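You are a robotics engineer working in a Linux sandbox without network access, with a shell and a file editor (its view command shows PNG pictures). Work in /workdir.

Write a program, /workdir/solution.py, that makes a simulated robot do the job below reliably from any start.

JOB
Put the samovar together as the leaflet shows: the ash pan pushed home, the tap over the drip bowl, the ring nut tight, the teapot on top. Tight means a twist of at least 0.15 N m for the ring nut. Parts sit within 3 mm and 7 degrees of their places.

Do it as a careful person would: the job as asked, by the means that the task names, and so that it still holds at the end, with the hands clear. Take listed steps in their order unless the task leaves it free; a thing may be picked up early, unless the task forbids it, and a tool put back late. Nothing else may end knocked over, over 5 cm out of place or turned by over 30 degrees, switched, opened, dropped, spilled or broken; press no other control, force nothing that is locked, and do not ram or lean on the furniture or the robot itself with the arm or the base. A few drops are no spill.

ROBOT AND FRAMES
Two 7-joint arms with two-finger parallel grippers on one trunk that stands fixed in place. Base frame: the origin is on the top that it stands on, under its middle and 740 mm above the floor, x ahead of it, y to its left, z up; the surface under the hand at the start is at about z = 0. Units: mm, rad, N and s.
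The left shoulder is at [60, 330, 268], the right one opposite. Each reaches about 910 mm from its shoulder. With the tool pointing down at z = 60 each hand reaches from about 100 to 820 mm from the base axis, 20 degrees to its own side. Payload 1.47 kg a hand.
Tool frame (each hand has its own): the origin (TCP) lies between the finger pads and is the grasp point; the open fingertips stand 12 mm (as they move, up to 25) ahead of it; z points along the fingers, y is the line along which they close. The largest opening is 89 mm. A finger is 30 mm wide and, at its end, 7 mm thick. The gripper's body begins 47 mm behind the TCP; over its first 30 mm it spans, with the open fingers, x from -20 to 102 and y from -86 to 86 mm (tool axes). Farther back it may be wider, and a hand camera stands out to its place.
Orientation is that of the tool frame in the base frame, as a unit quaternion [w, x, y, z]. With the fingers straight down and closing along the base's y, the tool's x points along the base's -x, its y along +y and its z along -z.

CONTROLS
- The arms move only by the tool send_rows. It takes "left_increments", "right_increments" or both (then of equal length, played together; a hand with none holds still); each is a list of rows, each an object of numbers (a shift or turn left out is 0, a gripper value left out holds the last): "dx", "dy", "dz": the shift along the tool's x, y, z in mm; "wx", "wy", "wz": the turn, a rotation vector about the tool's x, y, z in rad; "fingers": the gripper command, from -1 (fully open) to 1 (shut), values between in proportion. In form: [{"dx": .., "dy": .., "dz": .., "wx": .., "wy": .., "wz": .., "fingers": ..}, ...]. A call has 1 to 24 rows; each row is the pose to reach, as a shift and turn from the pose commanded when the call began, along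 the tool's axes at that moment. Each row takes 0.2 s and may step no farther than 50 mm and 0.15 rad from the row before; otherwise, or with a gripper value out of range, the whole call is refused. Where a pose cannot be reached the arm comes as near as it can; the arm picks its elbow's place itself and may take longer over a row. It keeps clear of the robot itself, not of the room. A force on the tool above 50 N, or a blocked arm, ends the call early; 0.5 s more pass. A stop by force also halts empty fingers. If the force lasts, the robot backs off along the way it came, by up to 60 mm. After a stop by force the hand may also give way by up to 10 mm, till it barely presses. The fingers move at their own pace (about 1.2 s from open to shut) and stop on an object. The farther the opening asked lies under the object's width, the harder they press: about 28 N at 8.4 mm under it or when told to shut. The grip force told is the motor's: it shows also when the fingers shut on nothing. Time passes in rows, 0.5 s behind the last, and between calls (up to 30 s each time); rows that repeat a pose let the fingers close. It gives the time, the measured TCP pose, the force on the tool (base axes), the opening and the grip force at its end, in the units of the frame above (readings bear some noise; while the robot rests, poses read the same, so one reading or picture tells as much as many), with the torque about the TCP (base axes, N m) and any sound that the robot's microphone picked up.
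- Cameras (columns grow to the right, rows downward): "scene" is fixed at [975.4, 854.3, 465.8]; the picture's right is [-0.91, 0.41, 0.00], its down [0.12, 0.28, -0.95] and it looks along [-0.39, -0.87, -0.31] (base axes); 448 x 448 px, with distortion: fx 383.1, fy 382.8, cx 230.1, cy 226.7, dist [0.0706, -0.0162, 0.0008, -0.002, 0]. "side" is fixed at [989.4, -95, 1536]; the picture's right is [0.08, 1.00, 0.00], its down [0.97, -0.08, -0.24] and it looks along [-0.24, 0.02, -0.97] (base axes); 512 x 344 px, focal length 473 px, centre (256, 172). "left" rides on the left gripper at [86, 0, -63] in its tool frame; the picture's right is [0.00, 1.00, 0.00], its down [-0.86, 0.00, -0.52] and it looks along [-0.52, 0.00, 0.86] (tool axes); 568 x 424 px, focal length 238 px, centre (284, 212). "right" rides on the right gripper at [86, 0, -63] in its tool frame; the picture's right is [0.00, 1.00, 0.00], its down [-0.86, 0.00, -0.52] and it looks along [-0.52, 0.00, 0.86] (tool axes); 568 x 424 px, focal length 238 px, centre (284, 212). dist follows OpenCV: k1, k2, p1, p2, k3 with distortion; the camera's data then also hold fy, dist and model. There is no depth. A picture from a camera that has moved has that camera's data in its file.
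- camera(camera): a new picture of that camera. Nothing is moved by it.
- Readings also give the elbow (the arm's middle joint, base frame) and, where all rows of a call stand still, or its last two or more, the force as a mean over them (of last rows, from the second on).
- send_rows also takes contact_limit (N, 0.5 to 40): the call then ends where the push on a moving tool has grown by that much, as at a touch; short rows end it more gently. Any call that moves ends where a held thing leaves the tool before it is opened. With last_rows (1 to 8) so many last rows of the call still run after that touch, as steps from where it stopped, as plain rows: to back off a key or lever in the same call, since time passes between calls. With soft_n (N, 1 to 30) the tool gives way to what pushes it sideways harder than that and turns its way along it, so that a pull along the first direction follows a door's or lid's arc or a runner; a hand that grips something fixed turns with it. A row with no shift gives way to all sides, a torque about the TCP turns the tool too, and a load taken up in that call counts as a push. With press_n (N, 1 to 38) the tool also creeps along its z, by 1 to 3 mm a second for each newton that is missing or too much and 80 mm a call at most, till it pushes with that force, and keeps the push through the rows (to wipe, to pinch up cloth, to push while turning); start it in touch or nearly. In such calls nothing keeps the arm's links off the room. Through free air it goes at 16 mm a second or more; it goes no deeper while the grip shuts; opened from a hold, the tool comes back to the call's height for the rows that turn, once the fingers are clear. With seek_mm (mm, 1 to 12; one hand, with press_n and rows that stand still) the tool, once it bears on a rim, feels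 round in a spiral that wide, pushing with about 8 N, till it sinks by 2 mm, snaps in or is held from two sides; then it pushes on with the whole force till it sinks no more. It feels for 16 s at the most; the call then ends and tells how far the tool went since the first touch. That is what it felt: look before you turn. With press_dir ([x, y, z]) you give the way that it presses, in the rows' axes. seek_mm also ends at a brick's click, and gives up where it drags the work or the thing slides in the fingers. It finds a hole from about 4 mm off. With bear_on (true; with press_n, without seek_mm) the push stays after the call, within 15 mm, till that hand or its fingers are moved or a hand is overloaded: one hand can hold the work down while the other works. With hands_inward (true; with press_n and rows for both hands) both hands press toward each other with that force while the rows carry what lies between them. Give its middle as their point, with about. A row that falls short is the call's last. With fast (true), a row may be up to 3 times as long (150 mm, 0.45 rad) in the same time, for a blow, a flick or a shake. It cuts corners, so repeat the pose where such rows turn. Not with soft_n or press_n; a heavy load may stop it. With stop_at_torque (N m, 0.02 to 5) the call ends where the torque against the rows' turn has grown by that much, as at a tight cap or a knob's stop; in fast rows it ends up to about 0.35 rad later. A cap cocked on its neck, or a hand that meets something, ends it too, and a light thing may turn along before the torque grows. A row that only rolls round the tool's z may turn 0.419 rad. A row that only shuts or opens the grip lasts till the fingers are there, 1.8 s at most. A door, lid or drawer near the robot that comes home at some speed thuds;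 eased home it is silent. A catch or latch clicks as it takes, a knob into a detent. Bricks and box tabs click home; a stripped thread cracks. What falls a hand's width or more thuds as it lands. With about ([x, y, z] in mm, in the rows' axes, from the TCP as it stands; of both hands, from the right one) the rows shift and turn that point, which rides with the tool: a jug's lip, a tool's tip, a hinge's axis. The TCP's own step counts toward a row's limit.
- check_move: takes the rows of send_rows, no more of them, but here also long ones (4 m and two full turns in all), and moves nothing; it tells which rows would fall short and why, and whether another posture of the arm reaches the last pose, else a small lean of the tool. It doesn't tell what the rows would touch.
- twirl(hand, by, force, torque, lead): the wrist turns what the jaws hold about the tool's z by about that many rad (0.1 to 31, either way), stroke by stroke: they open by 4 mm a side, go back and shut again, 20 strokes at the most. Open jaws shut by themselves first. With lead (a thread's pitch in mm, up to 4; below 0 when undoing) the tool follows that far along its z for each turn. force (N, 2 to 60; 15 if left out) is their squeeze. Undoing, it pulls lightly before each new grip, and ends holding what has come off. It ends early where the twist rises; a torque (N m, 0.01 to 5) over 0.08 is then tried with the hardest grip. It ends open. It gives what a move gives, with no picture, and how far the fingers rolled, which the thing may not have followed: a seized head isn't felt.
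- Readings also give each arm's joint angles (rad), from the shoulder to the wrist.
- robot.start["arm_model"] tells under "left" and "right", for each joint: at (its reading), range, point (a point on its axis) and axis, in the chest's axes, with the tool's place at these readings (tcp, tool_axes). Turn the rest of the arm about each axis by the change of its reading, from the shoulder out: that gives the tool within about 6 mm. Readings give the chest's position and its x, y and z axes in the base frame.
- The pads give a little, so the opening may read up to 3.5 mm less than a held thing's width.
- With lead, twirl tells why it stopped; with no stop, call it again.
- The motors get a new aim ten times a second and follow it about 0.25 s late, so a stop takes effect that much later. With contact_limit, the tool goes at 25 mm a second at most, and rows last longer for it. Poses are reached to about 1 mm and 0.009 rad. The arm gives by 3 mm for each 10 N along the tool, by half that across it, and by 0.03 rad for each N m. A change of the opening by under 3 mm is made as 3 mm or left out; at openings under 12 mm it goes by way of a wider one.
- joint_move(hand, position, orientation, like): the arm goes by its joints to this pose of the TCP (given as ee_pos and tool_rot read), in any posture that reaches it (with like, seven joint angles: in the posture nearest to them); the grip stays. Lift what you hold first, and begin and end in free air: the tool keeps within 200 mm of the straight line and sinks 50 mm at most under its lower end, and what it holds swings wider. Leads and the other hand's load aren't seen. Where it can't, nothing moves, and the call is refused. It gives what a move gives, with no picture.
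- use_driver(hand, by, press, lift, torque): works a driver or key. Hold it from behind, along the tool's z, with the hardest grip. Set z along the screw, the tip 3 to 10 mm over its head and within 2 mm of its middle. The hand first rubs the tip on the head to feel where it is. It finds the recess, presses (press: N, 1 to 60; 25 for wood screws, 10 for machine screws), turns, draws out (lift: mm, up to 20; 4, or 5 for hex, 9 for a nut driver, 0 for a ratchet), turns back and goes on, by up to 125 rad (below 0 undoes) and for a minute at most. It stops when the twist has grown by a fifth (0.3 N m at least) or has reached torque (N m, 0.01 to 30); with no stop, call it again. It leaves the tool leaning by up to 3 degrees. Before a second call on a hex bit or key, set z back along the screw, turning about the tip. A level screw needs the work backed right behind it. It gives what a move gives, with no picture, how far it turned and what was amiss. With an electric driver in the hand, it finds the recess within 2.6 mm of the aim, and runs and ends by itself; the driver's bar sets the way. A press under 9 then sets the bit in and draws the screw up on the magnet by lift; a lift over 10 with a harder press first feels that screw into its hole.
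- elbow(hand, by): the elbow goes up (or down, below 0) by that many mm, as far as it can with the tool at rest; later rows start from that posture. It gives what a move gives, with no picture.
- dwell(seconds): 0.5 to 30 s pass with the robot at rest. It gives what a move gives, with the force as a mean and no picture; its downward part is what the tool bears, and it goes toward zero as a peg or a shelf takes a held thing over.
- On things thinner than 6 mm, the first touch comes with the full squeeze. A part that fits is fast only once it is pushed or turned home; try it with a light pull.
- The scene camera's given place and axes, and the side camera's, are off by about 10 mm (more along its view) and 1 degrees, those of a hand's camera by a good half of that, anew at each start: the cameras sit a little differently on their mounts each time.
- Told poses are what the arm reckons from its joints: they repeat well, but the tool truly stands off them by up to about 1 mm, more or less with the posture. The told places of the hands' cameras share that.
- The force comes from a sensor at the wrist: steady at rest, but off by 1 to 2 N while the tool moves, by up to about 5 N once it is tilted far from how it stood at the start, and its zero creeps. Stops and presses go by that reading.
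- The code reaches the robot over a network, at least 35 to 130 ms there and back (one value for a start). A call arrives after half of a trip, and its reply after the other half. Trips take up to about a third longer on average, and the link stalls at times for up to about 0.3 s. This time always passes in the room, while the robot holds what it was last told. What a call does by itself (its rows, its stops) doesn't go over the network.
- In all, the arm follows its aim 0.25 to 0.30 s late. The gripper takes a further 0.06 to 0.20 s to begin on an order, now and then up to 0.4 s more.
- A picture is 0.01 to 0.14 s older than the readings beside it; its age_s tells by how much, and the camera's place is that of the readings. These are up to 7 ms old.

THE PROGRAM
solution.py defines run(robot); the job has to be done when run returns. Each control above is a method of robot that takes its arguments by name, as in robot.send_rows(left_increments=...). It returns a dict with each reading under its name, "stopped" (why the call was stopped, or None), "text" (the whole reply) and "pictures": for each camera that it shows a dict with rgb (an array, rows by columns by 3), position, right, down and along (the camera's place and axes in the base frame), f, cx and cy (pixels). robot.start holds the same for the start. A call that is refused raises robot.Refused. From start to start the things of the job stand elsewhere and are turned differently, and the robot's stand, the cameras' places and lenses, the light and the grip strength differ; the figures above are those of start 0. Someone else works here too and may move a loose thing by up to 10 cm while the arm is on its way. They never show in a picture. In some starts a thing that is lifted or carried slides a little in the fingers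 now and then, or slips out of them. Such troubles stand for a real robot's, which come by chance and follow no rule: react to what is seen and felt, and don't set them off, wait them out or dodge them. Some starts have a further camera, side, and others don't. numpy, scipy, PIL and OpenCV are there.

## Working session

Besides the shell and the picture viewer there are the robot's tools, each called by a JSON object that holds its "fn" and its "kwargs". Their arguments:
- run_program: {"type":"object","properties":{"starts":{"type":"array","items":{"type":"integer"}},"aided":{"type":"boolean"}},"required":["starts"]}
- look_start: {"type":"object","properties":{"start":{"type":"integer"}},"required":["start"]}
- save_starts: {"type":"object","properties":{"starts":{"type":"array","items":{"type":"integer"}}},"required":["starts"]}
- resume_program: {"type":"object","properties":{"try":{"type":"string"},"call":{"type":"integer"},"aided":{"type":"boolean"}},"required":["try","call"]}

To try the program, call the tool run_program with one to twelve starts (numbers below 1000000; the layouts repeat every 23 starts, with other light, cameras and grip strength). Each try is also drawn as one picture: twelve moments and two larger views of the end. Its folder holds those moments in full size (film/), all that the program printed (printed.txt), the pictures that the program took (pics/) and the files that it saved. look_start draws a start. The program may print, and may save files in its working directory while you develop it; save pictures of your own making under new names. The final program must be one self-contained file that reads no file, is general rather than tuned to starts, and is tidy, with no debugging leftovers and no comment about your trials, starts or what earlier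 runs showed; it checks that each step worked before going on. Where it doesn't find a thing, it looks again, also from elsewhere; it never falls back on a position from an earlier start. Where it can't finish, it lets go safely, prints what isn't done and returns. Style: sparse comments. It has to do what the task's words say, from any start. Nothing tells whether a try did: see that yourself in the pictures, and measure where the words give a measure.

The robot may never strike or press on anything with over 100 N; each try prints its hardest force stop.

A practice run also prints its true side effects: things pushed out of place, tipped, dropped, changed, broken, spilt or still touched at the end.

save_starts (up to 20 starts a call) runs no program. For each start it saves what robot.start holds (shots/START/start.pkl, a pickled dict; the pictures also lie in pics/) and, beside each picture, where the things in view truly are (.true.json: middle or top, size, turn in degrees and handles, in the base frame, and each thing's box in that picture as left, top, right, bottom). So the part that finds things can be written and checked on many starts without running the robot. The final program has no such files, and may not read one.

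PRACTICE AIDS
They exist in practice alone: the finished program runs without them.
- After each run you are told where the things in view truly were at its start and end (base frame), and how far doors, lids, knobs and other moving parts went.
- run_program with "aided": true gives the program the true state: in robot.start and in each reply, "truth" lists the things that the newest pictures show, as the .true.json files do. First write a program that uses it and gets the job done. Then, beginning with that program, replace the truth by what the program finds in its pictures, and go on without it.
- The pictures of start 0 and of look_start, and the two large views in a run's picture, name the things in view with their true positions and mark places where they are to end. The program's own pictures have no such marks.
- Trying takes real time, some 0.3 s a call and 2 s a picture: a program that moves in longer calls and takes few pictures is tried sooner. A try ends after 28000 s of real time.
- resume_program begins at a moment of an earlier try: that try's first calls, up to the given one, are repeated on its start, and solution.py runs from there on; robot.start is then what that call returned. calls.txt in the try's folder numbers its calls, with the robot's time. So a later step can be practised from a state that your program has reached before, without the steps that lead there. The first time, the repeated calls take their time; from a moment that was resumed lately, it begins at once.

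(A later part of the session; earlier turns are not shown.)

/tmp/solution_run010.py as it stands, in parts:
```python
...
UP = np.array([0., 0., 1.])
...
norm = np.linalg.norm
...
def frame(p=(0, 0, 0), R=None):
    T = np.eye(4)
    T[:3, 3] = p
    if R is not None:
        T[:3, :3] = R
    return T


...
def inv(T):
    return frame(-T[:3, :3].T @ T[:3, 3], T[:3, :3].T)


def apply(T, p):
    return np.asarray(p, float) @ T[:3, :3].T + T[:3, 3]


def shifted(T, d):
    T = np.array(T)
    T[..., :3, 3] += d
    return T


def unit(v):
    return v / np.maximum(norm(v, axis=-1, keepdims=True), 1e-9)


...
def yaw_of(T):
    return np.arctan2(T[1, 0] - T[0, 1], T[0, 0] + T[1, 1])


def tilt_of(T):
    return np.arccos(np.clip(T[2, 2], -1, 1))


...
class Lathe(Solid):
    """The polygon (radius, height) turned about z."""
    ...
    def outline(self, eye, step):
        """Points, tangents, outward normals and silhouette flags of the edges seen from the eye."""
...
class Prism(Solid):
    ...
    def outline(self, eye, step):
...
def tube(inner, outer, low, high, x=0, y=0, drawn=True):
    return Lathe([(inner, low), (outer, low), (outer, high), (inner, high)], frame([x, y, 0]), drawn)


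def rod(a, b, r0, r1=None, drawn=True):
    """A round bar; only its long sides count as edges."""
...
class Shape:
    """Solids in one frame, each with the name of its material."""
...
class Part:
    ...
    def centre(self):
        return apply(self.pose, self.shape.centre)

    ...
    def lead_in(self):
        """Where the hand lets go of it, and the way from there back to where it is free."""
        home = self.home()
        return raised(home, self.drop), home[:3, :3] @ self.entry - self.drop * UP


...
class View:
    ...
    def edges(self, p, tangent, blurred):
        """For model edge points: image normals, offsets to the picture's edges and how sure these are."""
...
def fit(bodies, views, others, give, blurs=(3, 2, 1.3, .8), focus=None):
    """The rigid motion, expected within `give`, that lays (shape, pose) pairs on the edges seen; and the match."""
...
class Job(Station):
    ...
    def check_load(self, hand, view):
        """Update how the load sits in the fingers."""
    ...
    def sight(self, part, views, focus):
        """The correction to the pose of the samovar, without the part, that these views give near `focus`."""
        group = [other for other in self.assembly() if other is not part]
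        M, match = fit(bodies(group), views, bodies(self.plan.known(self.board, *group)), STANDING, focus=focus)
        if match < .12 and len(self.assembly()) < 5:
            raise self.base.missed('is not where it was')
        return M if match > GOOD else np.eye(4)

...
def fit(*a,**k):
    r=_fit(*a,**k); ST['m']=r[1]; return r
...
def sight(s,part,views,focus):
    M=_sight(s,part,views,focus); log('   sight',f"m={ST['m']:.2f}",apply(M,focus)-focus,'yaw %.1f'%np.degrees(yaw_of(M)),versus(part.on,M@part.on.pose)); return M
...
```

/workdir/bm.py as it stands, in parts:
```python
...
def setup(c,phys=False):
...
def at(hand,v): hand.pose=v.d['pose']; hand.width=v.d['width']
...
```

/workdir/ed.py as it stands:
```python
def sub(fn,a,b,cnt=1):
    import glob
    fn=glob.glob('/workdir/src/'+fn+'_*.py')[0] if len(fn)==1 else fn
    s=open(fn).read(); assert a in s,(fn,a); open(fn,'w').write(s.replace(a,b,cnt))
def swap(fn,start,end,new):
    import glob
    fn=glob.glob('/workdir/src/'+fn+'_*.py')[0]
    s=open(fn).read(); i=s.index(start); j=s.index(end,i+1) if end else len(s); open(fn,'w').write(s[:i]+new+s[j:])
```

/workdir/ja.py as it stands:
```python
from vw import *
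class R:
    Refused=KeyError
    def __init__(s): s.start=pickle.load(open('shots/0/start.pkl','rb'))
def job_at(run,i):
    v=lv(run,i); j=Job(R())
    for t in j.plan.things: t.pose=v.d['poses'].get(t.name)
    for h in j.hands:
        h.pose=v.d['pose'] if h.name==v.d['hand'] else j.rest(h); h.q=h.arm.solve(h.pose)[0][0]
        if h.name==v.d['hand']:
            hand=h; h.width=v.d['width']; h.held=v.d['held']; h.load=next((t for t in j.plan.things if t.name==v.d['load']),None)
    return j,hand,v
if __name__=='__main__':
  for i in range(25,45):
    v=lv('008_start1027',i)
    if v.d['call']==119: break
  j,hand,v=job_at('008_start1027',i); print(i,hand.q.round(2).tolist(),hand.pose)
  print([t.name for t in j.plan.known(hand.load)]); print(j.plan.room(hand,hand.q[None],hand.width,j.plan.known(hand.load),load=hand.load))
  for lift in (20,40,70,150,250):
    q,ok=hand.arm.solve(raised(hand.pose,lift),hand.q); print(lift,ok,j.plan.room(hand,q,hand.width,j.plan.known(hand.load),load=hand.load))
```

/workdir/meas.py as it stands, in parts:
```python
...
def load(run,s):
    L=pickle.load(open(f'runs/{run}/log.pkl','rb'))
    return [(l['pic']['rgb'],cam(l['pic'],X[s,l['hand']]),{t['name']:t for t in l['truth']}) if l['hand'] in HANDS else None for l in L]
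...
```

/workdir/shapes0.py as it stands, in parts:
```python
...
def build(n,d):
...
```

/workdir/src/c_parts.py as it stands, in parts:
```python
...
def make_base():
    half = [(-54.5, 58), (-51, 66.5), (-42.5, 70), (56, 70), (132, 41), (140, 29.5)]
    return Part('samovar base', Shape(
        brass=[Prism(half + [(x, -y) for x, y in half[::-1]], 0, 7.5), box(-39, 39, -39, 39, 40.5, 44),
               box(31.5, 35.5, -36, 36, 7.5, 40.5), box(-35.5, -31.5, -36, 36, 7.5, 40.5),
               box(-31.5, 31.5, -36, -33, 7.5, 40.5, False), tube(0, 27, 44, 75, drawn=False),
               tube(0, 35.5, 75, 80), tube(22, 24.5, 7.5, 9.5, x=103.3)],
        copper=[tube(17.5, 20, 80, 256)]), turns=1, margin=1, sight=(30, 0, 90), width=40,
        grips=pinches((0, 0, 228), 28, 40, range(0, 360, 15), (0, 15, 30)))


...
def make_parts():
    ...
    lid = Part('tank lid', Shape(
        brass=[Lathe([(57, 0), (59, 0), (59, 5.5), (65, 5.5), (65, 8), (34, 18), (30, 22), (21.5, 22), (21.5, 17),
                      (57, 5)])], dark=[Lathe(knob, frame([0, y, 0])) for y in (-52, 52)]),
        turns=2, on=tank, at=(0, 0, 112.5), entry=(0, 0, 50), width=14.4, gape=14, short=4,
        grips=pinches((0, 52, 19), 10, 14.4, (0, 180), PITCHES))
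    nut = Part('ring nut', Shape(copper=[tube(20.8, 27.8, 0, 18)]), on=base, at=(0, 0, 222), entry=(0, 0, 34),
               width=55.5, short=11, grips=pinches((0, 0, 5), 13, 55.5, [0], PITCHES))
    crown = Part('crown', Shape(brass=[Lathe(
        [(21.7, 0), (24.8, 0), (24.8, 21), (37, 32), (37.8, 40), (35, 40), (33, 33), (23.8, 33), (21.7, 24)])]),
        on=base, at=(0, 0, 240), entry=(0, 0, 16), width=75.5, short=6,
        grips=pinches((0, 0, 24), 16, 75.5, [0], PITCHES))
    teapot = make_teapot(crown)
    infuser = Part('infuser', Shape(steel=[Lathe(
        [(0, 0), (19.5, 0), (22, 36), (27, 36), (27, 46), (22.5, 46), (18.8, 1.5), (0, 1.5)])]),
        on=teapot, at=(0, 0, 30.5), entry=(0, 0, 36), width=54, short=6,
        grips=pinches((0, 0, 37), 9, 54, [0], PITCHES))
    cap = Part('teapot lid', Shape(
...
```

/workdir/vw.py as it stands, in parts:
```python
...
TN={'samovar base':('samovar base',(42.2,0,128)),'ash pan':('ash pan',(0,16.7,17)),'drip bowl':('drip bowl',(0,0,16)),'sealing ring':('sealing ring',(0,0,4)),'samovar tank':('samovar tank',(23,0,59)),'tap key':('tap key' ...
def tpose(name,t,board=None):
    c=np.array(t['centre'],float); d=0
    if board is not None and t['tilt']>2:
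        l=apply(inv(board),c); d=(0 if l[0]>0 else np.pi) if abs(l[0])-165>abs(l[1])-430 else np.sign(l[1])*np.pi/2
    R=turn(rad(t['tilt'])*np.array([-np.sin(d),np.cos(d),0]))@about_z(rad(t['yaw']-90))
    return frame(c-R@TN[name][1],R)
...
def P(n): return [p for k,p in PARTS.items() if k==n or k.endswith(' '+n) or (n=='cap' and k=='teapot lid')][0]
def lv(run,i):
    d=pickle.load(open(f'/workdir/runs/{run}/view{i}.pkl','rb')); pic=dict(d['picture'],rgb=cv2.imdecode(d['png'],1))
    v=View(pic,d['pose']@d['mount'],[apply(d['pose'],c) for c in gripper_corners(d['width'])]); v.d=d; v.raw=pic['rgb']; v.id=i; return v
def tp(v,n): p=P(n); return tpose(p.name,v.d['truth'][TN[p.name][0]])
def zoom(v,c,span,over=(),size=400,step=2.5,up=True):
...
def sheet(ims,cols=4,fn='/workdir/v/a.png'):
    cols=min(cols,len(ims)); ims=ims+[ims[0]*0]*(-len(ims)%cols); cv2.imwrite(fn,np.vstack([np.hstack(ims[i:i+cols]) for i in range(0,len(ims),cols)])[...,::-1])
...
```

View /workdir/v/a.png

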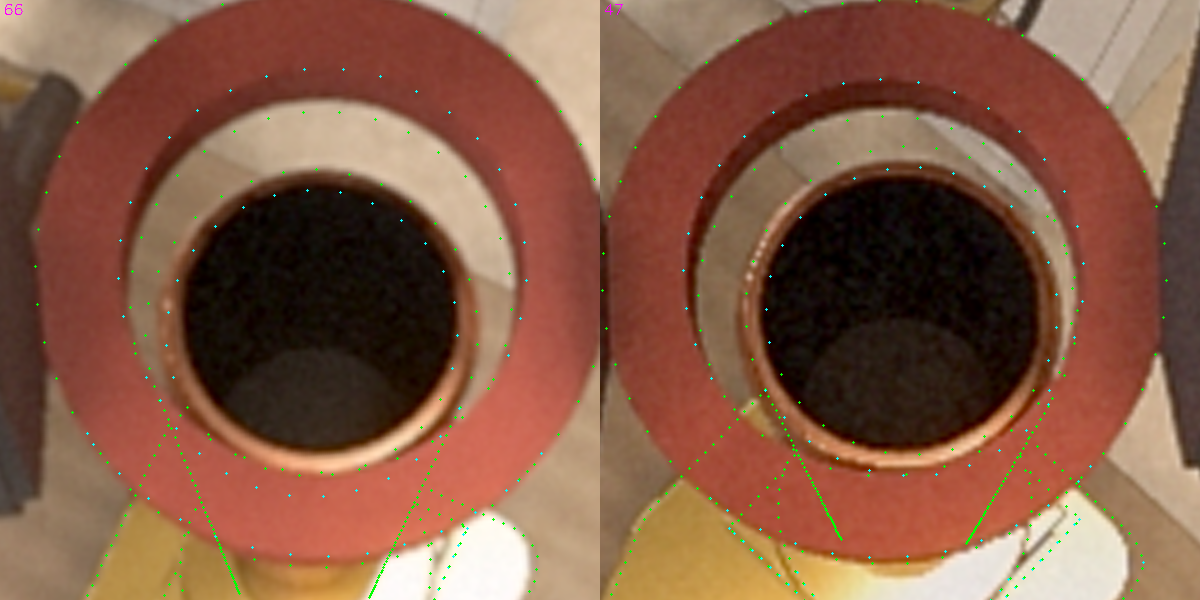

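```bash
cd /workdir; export OMP_NUM_THREADS=1 OPENBLAS_NUM_THREADS=1; cat > idx.py <<'E'
from vw import *
IDX=[]
for r in sorted(glob.glob('runs/010*')):
    r=os.path.basename(r)
    for i in range(16,500):
        f=f'/workdir/runs/{r}/view{i}.pkl'
        if not os.path.exists(f): break
        d=pickle.load(open(f,'rb')); d.pop('png'); d['run'],d['i']=r,i; IDX.append(d)
pickle.dump(IDX,open('idx.pkl','wb')); print(len(IDX))
E
python3 idx.py; cat > t.py <<'E'
from vw import *
IDX=pickle.load(open('idx.pkl','rb')); out=[]
for d in IDX:
    T=d['truth'] or {}
    if 'samovar base' not in T: continue
    b=tpose('samovar base',T['samovar base']); C=d['pose']@d['mount']; top=apply(b,(0,0,250)); c=apply(inv(C),top)
    cr=d['poses']['crown']
    if cr is not None and cr[2,3]>200: continue
    if d['load'] in('ring nut','sealing ring','tank lid','samovar tank','crown'): continue
    if c[2]>0 and abs(c[0])<c[2] and -.8*c[2]<c[1]<.3*c[2] and norm(c)<200: out.append((round(np.degrees(np.arcsin(unit(C[:3,3]-top)[2]))),round(norm(c)),d['run'],d['i']))
out.sort(); print(len(out),out[:10]); ims=[]
for _,_,r,i in out[:3]+sorted(out,key=lambda x:x[1])[:3]:
    v=lv(r,i); b=tp(v,'base'); ims.append(zoom(v,apply(b,(0,0,240)),75,size=400))
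sheet(ims,3)
E
python3 t.py
```

```text
1113
48 [(50, 103, '010_start2088', 27), (57, 108, '010_start2088', 19), (57, 157, '010_start2092', 75), (57, 160, '010_start2090', 86), (57, 162, '010_start2088', 25), (58, 160, '010_start2073', 92), (58, 169, '010_start2077', 112), (59, 160, '010_start2075', 85), (59, 164, '010_start2088', 114), (59, 169, '010_start2080', 72)]
```

View /workdir/v/a.png

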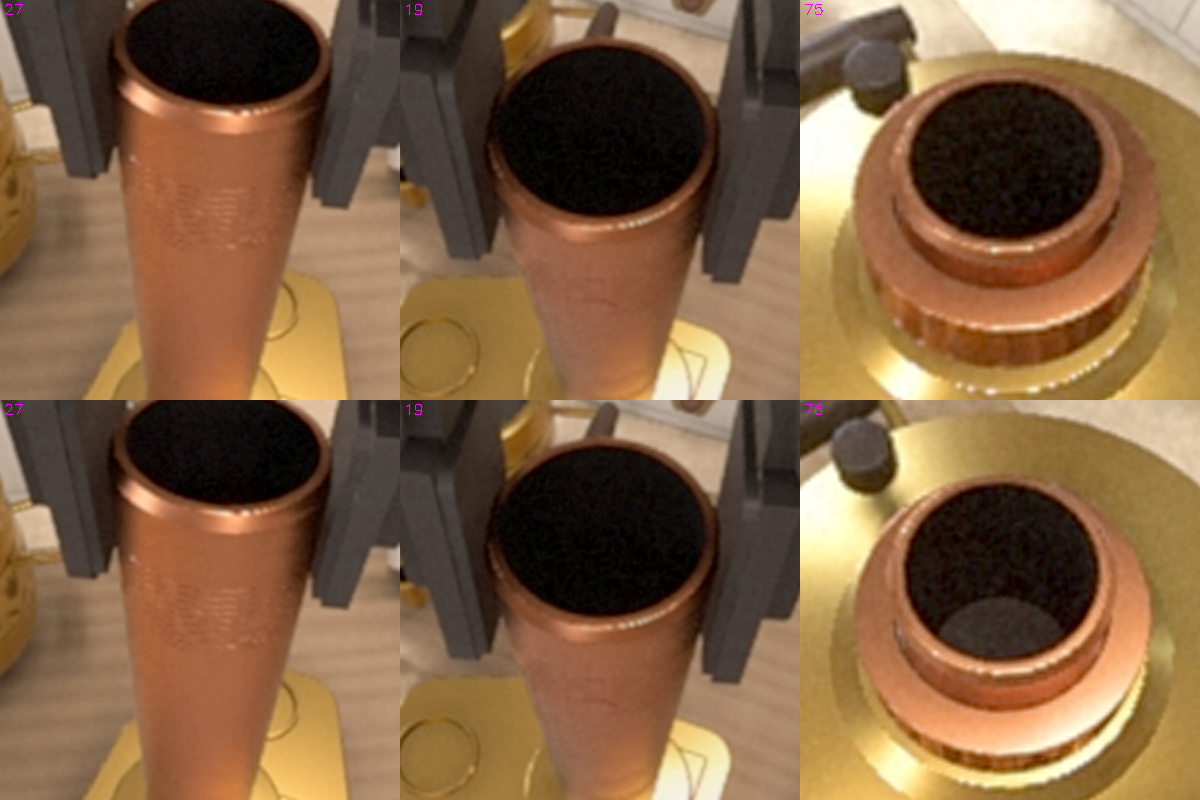

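```bash
cd /workdir; export OMP_NUM_THREADS=1 OPENBLAS_NUM_THREADS=1; cat > cal.py <<'E'
from vw import *
IDX=pickle.load(open('idx.pkl','rb'))
def pick(name,point,maxd,n,cond=lambda d:True,held=False,seed=0):
    """[(view, pose, occluders)] of close views of that point of the part"""
    p=P(name); out=[]
    for d in IDX:
        t=(d['truth'] or {}).get(TN[p.name][0])
        if not t or d['poses'].get(p.name) is None or not cond(d) or (d['load']==p.name)!=held or t.get('tilt',0)>(3 if held else 1): continue
        T=tpose(p.name,dict(t,tilt=0))
        if held: T=shifted(d['pose']@d['held'],0)
        if norm(apply(T,TN[p.name][1])-t['centre'])>3.5 or norm(apply(d['poses'][p.name],TN[p.name][1])-t['centre'])>4 and not held: continue
        c=apply(inv(d['pose']@d['mount']),apply(T,point))
        if c[2]>0 and abs(c[0])<.9*c[2] and -.7*c[2]<c[1]<.6*c[2] and norm(c)<maxd: out.append((d,T))
    rng=np.random.default_rng(seed); out=[out[k] for k in rng.permutation(len(out))[:n]]; res=[]
    for d,T in out:
        v=lv(d['run'],d['i']); oth=[(PARTS[k].shape,d['pose']@d['held'] if k==d['load'] else S) for k,S in d['poses'].items() if S is not None and k in PARTS and k not in(p.name,'board')]
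        oth=[(s,S) for s,S in oth if norm(apply(S,s.centre)-apply(T,point))<s.radius+maxd]
        v.held=held; res.append([v,T,oth])
    return res
def sc(sh,data,b):
    f=t=0
    for v,T,oth in data:
        p,ta,w=v.outline(sh,T,oth)
        if len(p): f+=w@v.edges(p,ta,b)[2]; t+=w.sum()
    return f,t
def repose(sh,data,give,blurs):
    for row in data:
        v,T,oth=row; row[1]=fit([(sh,T)],[v],oth,(1.5,1.5,.7,.02,.02,.02) if v.held else give,blurs)[0]@T
def calibrate(build,d,data,give=(2,2,.3,.002,.002,.01),passes=((1.6,.5),(1.1,.5),(.9,.25),(.8,.25))):
    mk=lambda d:Shape(30,a=build(**d)); d=dict(d); d0=dict(d)
    repose(mk(d),data,give,(3,2,1.3))
    for b,st in passes:
        def val(d):
            f,t=sc(mk(d),data,b); return f-.3*t-.1*len(data)*sum((d[k]-d0[k])**2 for k in d)
        best=val(d)
        for k in d:
            for sg in(1,-1):
                moved=False
                while True:
                    e=dict(d); e[k]+=sg*st; x=val(e)
                    if x>best+.3: best,d,moved=x,e,True
                    else: break
                if moved: break
        repose(mk(d),data,give,(1.3,.8)); f,t=sc(mk(d),data,.8); print(d,round(f/t,3),flush=True)
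    return mk(d)
def gallery(sh,data,point,span,n=6,size=400,cols=3):
    ims=[]
    for v,T,oth in data[:n]:
        v2=zoom(v,apply(T,point),span,[(sh,T)],size=size,step=span/22); ims.append(v2)
    sheet(ims,cols)
E
cat > t.py <<'E'
from cal import *
data=pick('base',(0,0,250),170,30,lambda d:d['poses']['crown'] is None or d['poses']['crown'][2,3]<200); print(len(data))
sh=calibrate(lambda i,a,R,zc,zt:[Lathe([(i,200),(R,200),(R,zc),(a,zt),(i,zt)])],dict(i=16.5,a=17.5,R=19.5,zc=254,zt=256),data)
gallery(sh,data,(0,0,250),70)
E
time python3 t.py
```

```text
30
{'i': 16.5, 'a': 16.5, 'R': 19.5, 'zc': 254, 'zt': 256.5} 0.646
{'i': 16.5, 'a': 16.5, 'R': 19.5, 'zc': 254, 'zt': 256.5} 0.65
{'i': 16.5, 'a': 16.5, 'R': 19.75, 'zc': 253.75, 'zt': 256.5} 0.667
{'i': 16.5, 'a': 16.5, 'R': 19.75, 'zc': 253.75, 'zt': 256.5} 0.669
real	0m5.610s
user	0m5.491s
sys	0m0.124s
```

View /workdir/v/a.png

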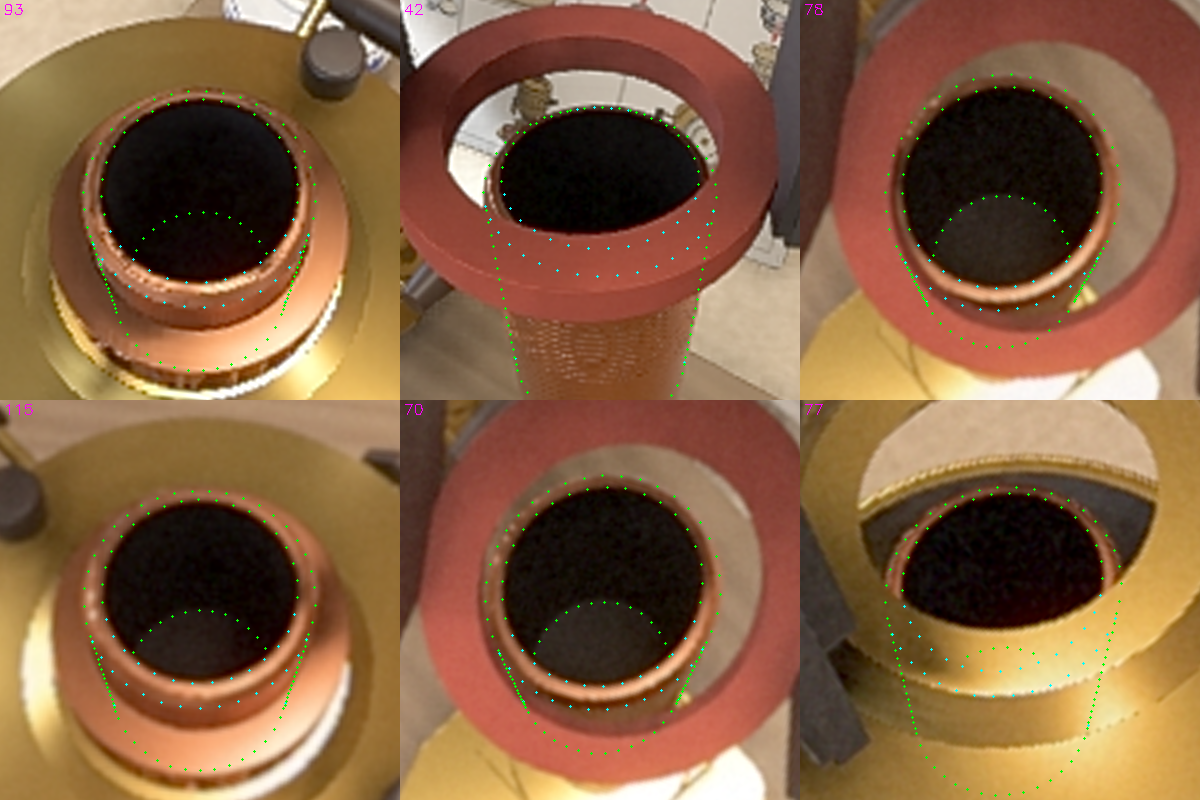

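```bash
cd /workdir; export OMP_NUM_THREADS=1 OPENBLAS_NUM_THREADS=1; cat > t.py <<'E'
from cal import *
ims=[]
def go(name,point,build,d,span,maxd=220):
    data=pick(name,point,maxd,20,held=True)+pick(name,point,maxd,24,lambda d:d['poses'][P(name).name][2,3]<20 or name in('crown',)); print(name,len(data))
    sh=calibrate(build,d,data)
    for v,T,o in data[:2]+data[-2:]: ims.append(zoom(v,apply(T,point),span,[(sh,T)],size=300,step=span/18))
go('ring',(0,0,4),lambda i,R,h:[tube(i,R,0,h)],dict(i=21.3,R=30,h=8),75)
go('nut',(0,0,9),lambda i,R,h:[tube(i,R,0,h)],dict(i=20.8,R=27.8,h=18),75)
go('crown',(0,0,20),lambda a,b,c,d,e,f,g,h,i,j,k:[Lathe([(a,0),(b,0),(b,c),(d,e),(f,g),(h,g),(i,j),(k,j),(a,24)])],dict(a=21.7,b=24.8,c=21,d=37,e=32,f=37.8,g=40,h=35,i=33,j=33,k=23.8),95)
sheet(ims,4)
E
time python3 t.py
```

```text
ring 32
{'i': 21.3, 'R': 30, 'h': 8} 0.668
{'i': 21.3, 'R': 30, 'h': 8} 0.671
{'i': 21.3, 'R': 30, 'h': 8} 0.674
{'i': 21.3, 'R': 30, 'h': 8} 0.675
nut 44
{'i': 20.8, 'R': 27.8, 'h': 18} 0.71
{'i': 20.8, 'R': 27.8, 'h': 18} 0.711
{'i': 20.8, 'R': 27.8, 'h': 18} 0.712
{'i': 20.8, 'R': 27.8, 'h': 18} 0.712
crown 44
{'a': 22.2, 'b': 24.8, 'c': 21, 'd': 37, 'e': 32.5, 'f': 37.8, 'g': 40, 'h': 35, 'i': 33, 'j': 32.0, 'k': 24.3} 0.656
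{'a': 22.2, 'b': 24.8, 'c': 21, 'd': 37, 'e': 32.5, 'f': 37.8, 'g': 40, 'h': 35, 'i': 33.5, 'j': 32.5, 'k': 24.3} 0.669
{'a': 22.2, 'b': 24.8, 'c': 21, 'd': 37, 'e': 32.5, 'f': 37.8, 'g': 40, 'h': 35, 'i': 33.25, 'j': 32.5, 'k': 24.3} 0.671
{'a': 22.2, 'b': 24.8, 'c': 21, 'd': 37, 'e': 32.5, 'f': 37.8, 'g': 40, 'h': 35, 'i': 33.25, 'j': 32.5, 'k': 24.3} 0.672
real	0m27.483s
user	0m27.348s
sys	0m0.132s
```

View /workdir/v/a.png

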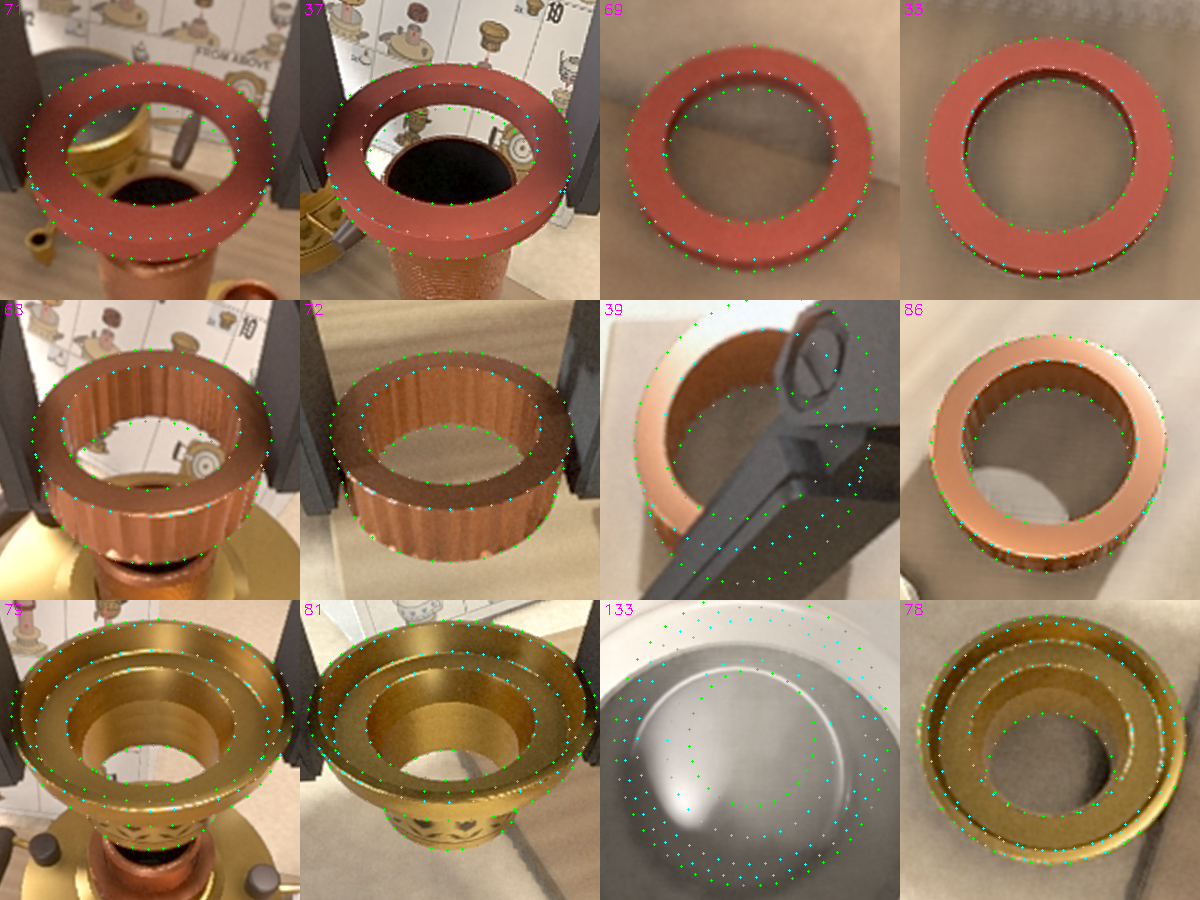

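```bash
cd /workdir; export OMP_NUM_THREADS=1 OPENBLAS_NUM_THREADS=1; python3 - <<'E'
from ed import *
sub('c',"copper=[tube(17.5, 20, 80, 256)])","copper=[Lathe([(16.5, 80), (19.75, 80), (19.75, 253.7), (16.5, 256.5)])])")
sub('c',"[(21.7, 0), (24.8, 0), (24.8, 21), (37, 32), (37.8, 40), (35, 40), (33, 33), (23.8, 33), (21.7, 24)]","[(22.2, 0), (24.8, 0), (24.8, 21), (37, 32.5), (37.8, 40), (35, 40), (33.3, 32.5), (24.3, 32.5), (22.2, 24)]")
E
cat > t.py <<'E'
from bm import *
ims=[]
for name,span,runs in (('tap key',70,('2073','2075','2080','2090')),('teapot',170,('2075','2080','2088','2092')),('samovar tank',200,('2075','2080','2088','2090'))):
  for c in C:
    if c['part']!=name or c['run'][-4:] not in runs: continue
    j,hand,part,vs=setup(c,True); place,entry=part.lead_in()
    for v in vs: at(hand,v); j.check_load(hand,v)
    M=j.sight(part,[v],place[:3,3]+entry); o=tpose(part.on.name,dict(c['o'],tilt=0))
    print(name,c['run'],'held err',apply(part.pose,TN[name][1])-c['t']['centre'],'tilt %.1f'%np.degrees(tilt_of(part.pose)),c['t']['tilt'],'yaw %.1f'%(np.degrees(yaw_of(part.pose))+90),c['t']['yaw'],'on err',apply(M@part.on.pose,part.at)-apply(o,part.at),c['o']['tilt'])
    ims.append(zoom(v,part.centre()-(15*UP if name=='tap key' else 0),span,[(part.on.shape,M@part.on.pose),(part.shape,part.pose)],size=300,step=span/30))
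sheet(ims,4)
E
python3 t.py
```

```text
tap key 010_start2073 held err [-0.8 -0.2 -0.8] tilt 0.9 1 yaw 90.0 -89.0 on err [0.1 2.6 0.3] 0
tap key 010_start2075 held err [ 0.2 -1.2 -0.1] tilt 0.3 1 yaw 91.0 -89.0 on err [ 1.5  1.5 -0. ] 0
tap key 010_start2080 held err [ 0.2 -0.7 -1.3] tilt 1.5 1 yaw -88.9 -89.0 on err [ 1.1 -2.   0. ] 0
tap key 010_start2090 held err [ 0.8 -0.8  0.5] tilt 0.7 1 yaw 90.2 -90.0 on err [ 2.3  0.8 -0. ] 0
teapot 010_start2075 held err [ 0.1 -3.2 -2.3] tilt 1.8 0 yaw 91.4 93.0 on err [ 0.2 -0.7  0. ] 0
teapot 010_start2080 held err [-0.  -3.4 -2.8] tilt 1.9 1 yaw 86.0 89.0 on err [ 0.1 -0.8  0. ] 0
teapot 010_start2088 held err [-6.1 -1.7 -0.3] tilt 15.5 14 yaw 244.4 -123.0 on err [-0.3  1.4 -0. ] 0
teapot 010_start2092 held err [-0.3 -0.   3. ] tilt 4.1 2 yaw 90.5 91.0 on err [ 0.4  1.  -0. ] 0
samovar tank 010_start2075 held err [ 2.1  1.4 -1.5] tilt 0.3 1 yaw 89.7 90.0 on err [ 1.6 -0.1  0. ] 0
samovar tank 010_start2080 held err [-0.1 -1.1 -1.1] tilt 0.7 0 yaw 91.2 92.0 on err [-0.7  1.6 -0. ] 0
samovar tank 010_start2088 held err [0.1 1.3 0.6] tilt 2.3 1 yaw 239.2 -121.0 on err [-0.1  1.3 -0. ] 0
samovar tank 010_start2090 held err [ 0.8  0.2 -0.2] tilt 0.1 0 yaw 89.4 90.0 on err [ 0.6  0.2 -0. ] 0
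```

View /workdir/v/a.png

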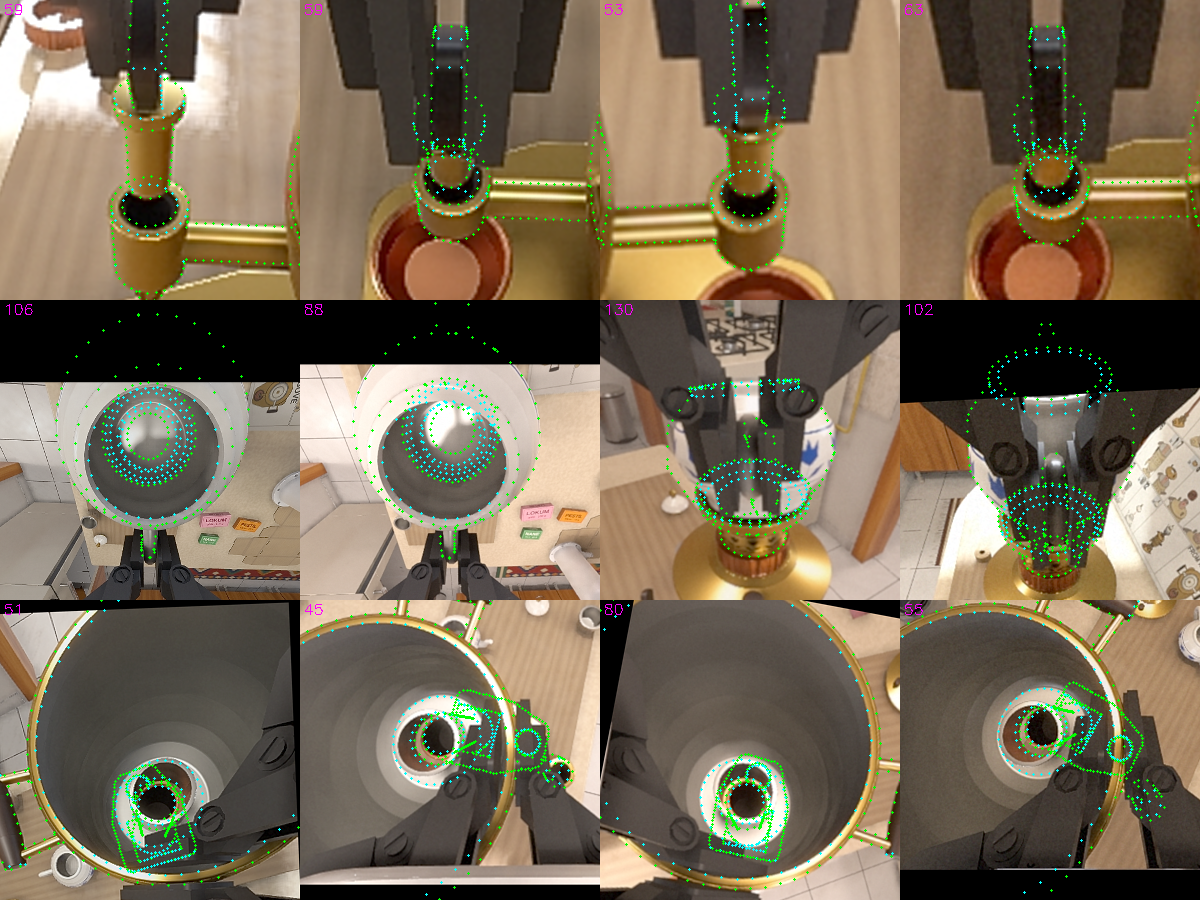

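```bash
cd /workdir; export OMP_NUM_THREADS=1 OPENBLAS_NUM_THREADS=1; cat > t.py <<'E'
from cal import *
ims=[]
def go(name,point,build,d,span,maxd=230,nh=10,cond=lambda d:True):
    data=pick(name,point,maxd,nh,held=True)+pick(name,point,maxd,30,cond); print(name,len(data))
    sh=calibrate(build,d,data,give=(2,2,.3,.002,.002,.03))
    for v,T,o in data[:1]+data[-3:]: ims.append(zoom(v,apply(T,point),span,[(sh,T)],size=300,step=span/22))
def pot(a,b,c,d,e,f,g,h,i,j,k,m):
    loop = [(0, 40, 50.5), (0, 65, 52), (0, 72, 38), (0, 65, 27), (0, 42, 22)]
    return [Lathe([(0, 0), (a, 0), (a, b), (c, d), (e, f), (g, h), (i, j), (i, k), (m, k),(m, 5), (0, 5)]), rod((0, -42, 25), (0, -60, 40), 7, 5.5), rod((0, -60, 40), (0, -72, 61.5), 5.5, 4),*(rod(a, b, 4.5) for a, b in zip(loop, loop[1:]))]
go('teapot',(0,0,40),pot,dict(a=30.5,b=3,c=40,d=15,e=46.5,f=31,g=41.5,h=50,i=27.3,j=63,k=66,m=23),150,maxd=260,cond=lambda d:d['poses']['infuser'][2,3]<40 and d['load'] is None)
go('tank',(100,0,35),lambda a,b,c,R,z,i,t,r,h:[Lathe([(0, a), (4.2, a), (b, c), (R, z), (R, t), (i, t), (i, 24), (0, 24)],frame([100,0,0])),rod((58, 0, h), (91, 0, h), r)],dict(a=10,b=5.2,c=20,R=9.8,z=23,i=7,t=48.5,r=5,h=34),60,maxd=200,nh=0)
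go('bowl',(0,0,16),lambda a,b,c,d,e,f,g,h,i,j,k:[Lathe([(0, 0), (a, 0), (a, b), (c, d), (e, f), (g, f), (h, i), (j, k), (0, k)])],dict(a=20.5,b=5,c=27,d=14,e=28.5,f=32,g=26,h=25.8,i=14,j=17.5,k=4),80,cond=lambda d:d['poses']['samovar tank'][2,3]<40)
sheet(ims,4)
E
time python3 t.py
```

```text
teapot 40
{'a': 30.5, 'b': 2.5, 'c': 39.5, 'd': 14.0, 'e': 46.5, 'f': 30.5, 'g': 41.5, 'h': 50, 'i': 27.3, 'j': 66.0, 'k': 66, 'm': 23} 0.52
{'a': 30.5, 'b': 2.5, 'c': 39.5, 'd': 14.0, 'e': 46.5, 'f': 30.5, 'g': 41.5, 'h': 50, 'i': 27.3, 'j': 66.0, 'k': 66, 'm': 23} 0.523
{'a': 30.5, 'b': 2.25, 'c': 39.5, 'd': 14.0, 'e': 46.5, 'f': 30.5, 'g': 41.5, 'h': 50, 'i': 27.3, 'j': 66.0, 'k': 66, 'm': 23} 0.525
{'a': 30.5, 'b': 2.25, 'c': 39.5, 'd': 14.0, 'e': 46.5, 'f': 30.5, 'g': 41.5, 'h': 50, 'i': 27.3, 'j': 66.0, 'k': 66, 'm': 23} 0.526
tank 30
{'a': 9.5, 'b': 5.2, 'c': 20, 'R': 9.8, 'z': 23.5, 'i': 7.5, 't': 48.5, 'r': 5, 'h': 33.5} 0.531
{'a': 9.5, 'b': 5.2, 'c': 19.5, 'R': 9.8, 'z': 23.5, 'i': 7.5, 't': 48.5, 'r': 5, 'h': 33.5} 0.539
{'a': 9.5, 'b': 5.45, 'c': 19.5, 'R': 10.05, 'z': 23.75, 'i': 7.5, 't': 48.5, 'r': 4.75, 'h': 33.5} 0.573
{'a': 9.5, 'b': 5.45, 'c': 19.5, 'R': 10.05, 'z': 23.75, 'i': 7.5, 't': 48.5, 'r': 4.75, 'h': 33.5} 0.575
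bowl 40
{'a': 20.5, 'b': 5.5, 'c': 27, 'd': 14, 'e': 29.0, 'f': 32, 'g': 26, 'h': 25.8, 'i': 14, 'j': 17.5, 'k': 3.5} 0.666
{'a': 20.5, 'b': 4.5, 'c': 27, 'd': 14, 'e': 29.0, 'f': 32, 'g': 26, 'h': 25.8, 'i': 14, 'j': 17.5, 'k': 3.5} 0.674
{'a': 20.5, 'b': 4.5, 'c': 27, 'd': 14, 'e': 29.25, 'f': 31.75, 'g': 25.75, 'h': 25.8, 'i': 14, 'j': 17.25, 'k': 4.25} 0.709
{'a': 20.5, 'b': 4.5, 'c': 27, 'd': 14, 'e': 29.25, 'f': 31.75, 'g': 25.75, 'h': 25.3, 'i': 14.25, 'j': 17.25, 'k': 4.25} 0.727
real	0m50.453s
user	0m50.277s
sys	0m0.164s
```

View /workdir/v/a.png

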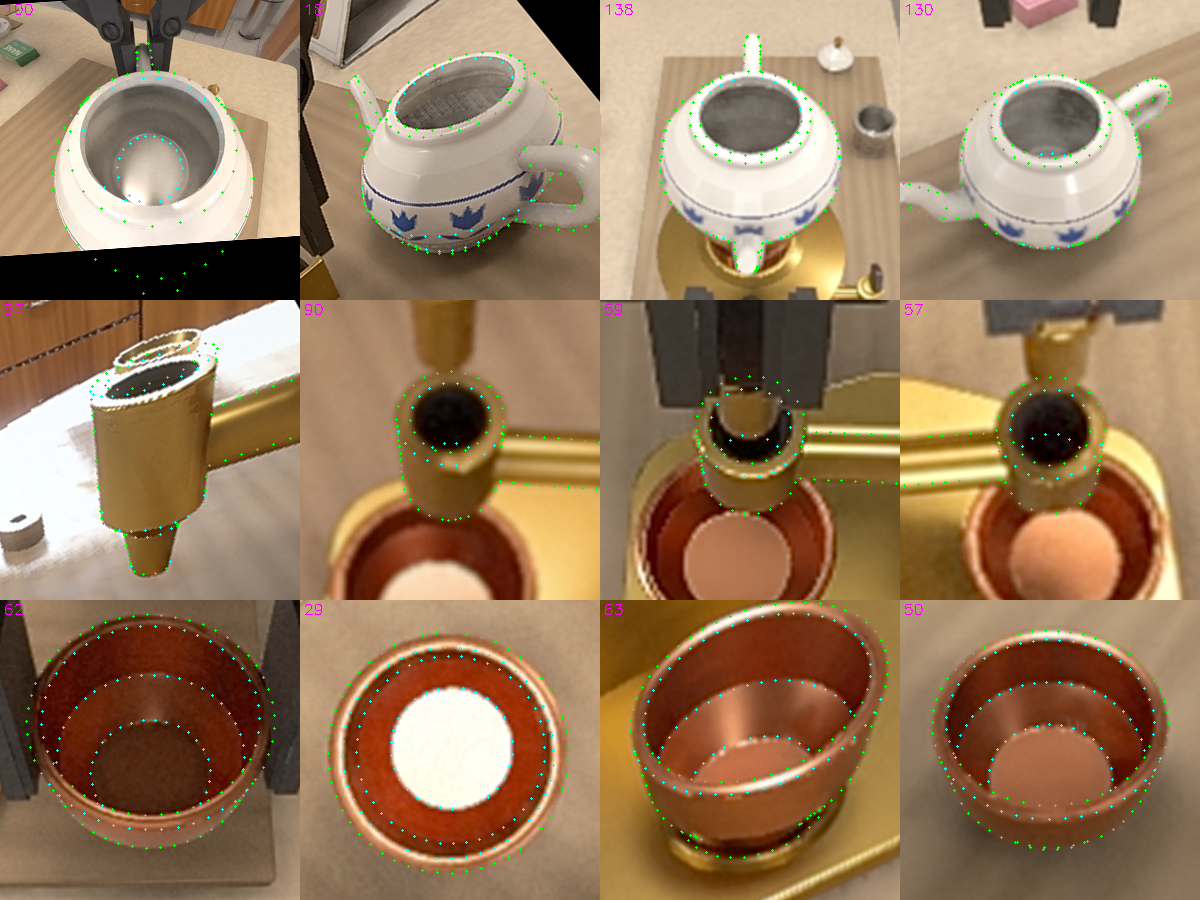

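```bash
cd /workdir; export OMP_NUM_THREADS=1 OPENBLAS_NUM_THREADS=1; cat > t.py <<'E'
from cal import *
ims=[]
def go(name,point,build,d,span,maxd=230,nh=10,cond=lambda d:True):
    data=pick(name,point,maxd,nh,held=True)+pick(name,point,maxd,30,cond); print(name,len(data))
    for row in data:
        if row[0].held: row[1]=shifted(row[1],row[0].d['truth']['small teapot']['centre']-apply(row[1],(0,0,33)))
    sh=calibrate(build,d,data,give=(2,2,.3,.002,.002,.03))
    for v,T,o in data[:2]+data[-4:]: ims.append(zoom(v,apply(T,point),span,[(sh,T)],size=400,step=span/32))
def pot(a,b,c,d,e,f,g,h,g2,h2,i,j,k,m,fl,fz):
    loop = [(0, 40, 50.5), (0, 65, 52), (0, 72, 38), (0, 65, 27), (0, 42, 22)]
    return [Lathe([(0, 0), (a, 0), (a, b), (c, d), (e, f), (g, h), (g2,h2),(i, j), (i, k), (m, k),(m,61),(38,48),(43,31),(fl, fz), (0, fz)]), rod((0, -42, 25), (0, -60, 40), 7, 5.5), rod((0, -60, 40), (0, -72, 61.5), 5.5, 4),*(rod(a, b, 4.5) for a, b in zip(loop, loop[1:]))]
go('teapot',(0,0,40),pot,dict(a=30.5,b=2.5,c=39.5,d=14,e=46.5,f=30.5,g=43,h=46,g2=35,h2=57.5,i=27.3,j=63,k=66,m=23,fl=26,fz=5),150,maxd=260,cond=lambda d:d['poses']['infuser'][2,3]<40 and d['load'] is None)
sheet(ims,3)
E
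time python3 t.py
```

```text
teapot 40
{'a': 30.5, 'b': 2.5, 'c': 39.0, 'd': 14, 'e': 46.5, 'f': 31.0, 'g': 43, 'h': 46, 'g2': 34.5, 'h2': 57.5, 'i': 27.3, 'j': 66.0, 'k': 66, 'm': 24.0, 'fl': 26, 'fz': 5.5} 0.535
{'a': 31.0, 'b': 1.5, 'c': 39.0, 'd': 14, 'e': 46.5, 'f': 31.0, 'g': 43, 'h': 46, 'g2': 34.5, 'h2': 57.0, 'i': 27.3, 'j': 66.0, 'k': 66, 'm': 24.0, 'fl': 26, 'fz': 5.5} 0.547
{'a': 31.0, 'b': 1.5, 'c': 39.0, 'd': 14, 'e': 46.5, 'f': 31.0, 'g': 43, 'h': 46, 'g2': 34.5, 'h2': 57.0, 'i': 27.3, 'j': 66.0, 'k': 66, 'm': 24.0, 'fl': 26, 'fz': 5.5} 0.549
{'a': 31.0, 'b': 1.5, 'c': 39.0, 'd': 14, 'e': 46.5, 'f': 31.0, 'g': 43, 'h': 46, 'g2': 34.5, 'h2': 57.0, 'i': 27.3, 'j': 66.0, 'k': 66, 'm': 24.0, 'fl': 26, 'fz': 5.75} 0.55
real	0m43.883s
user	0m43.709s
sys	0m0.168s
```

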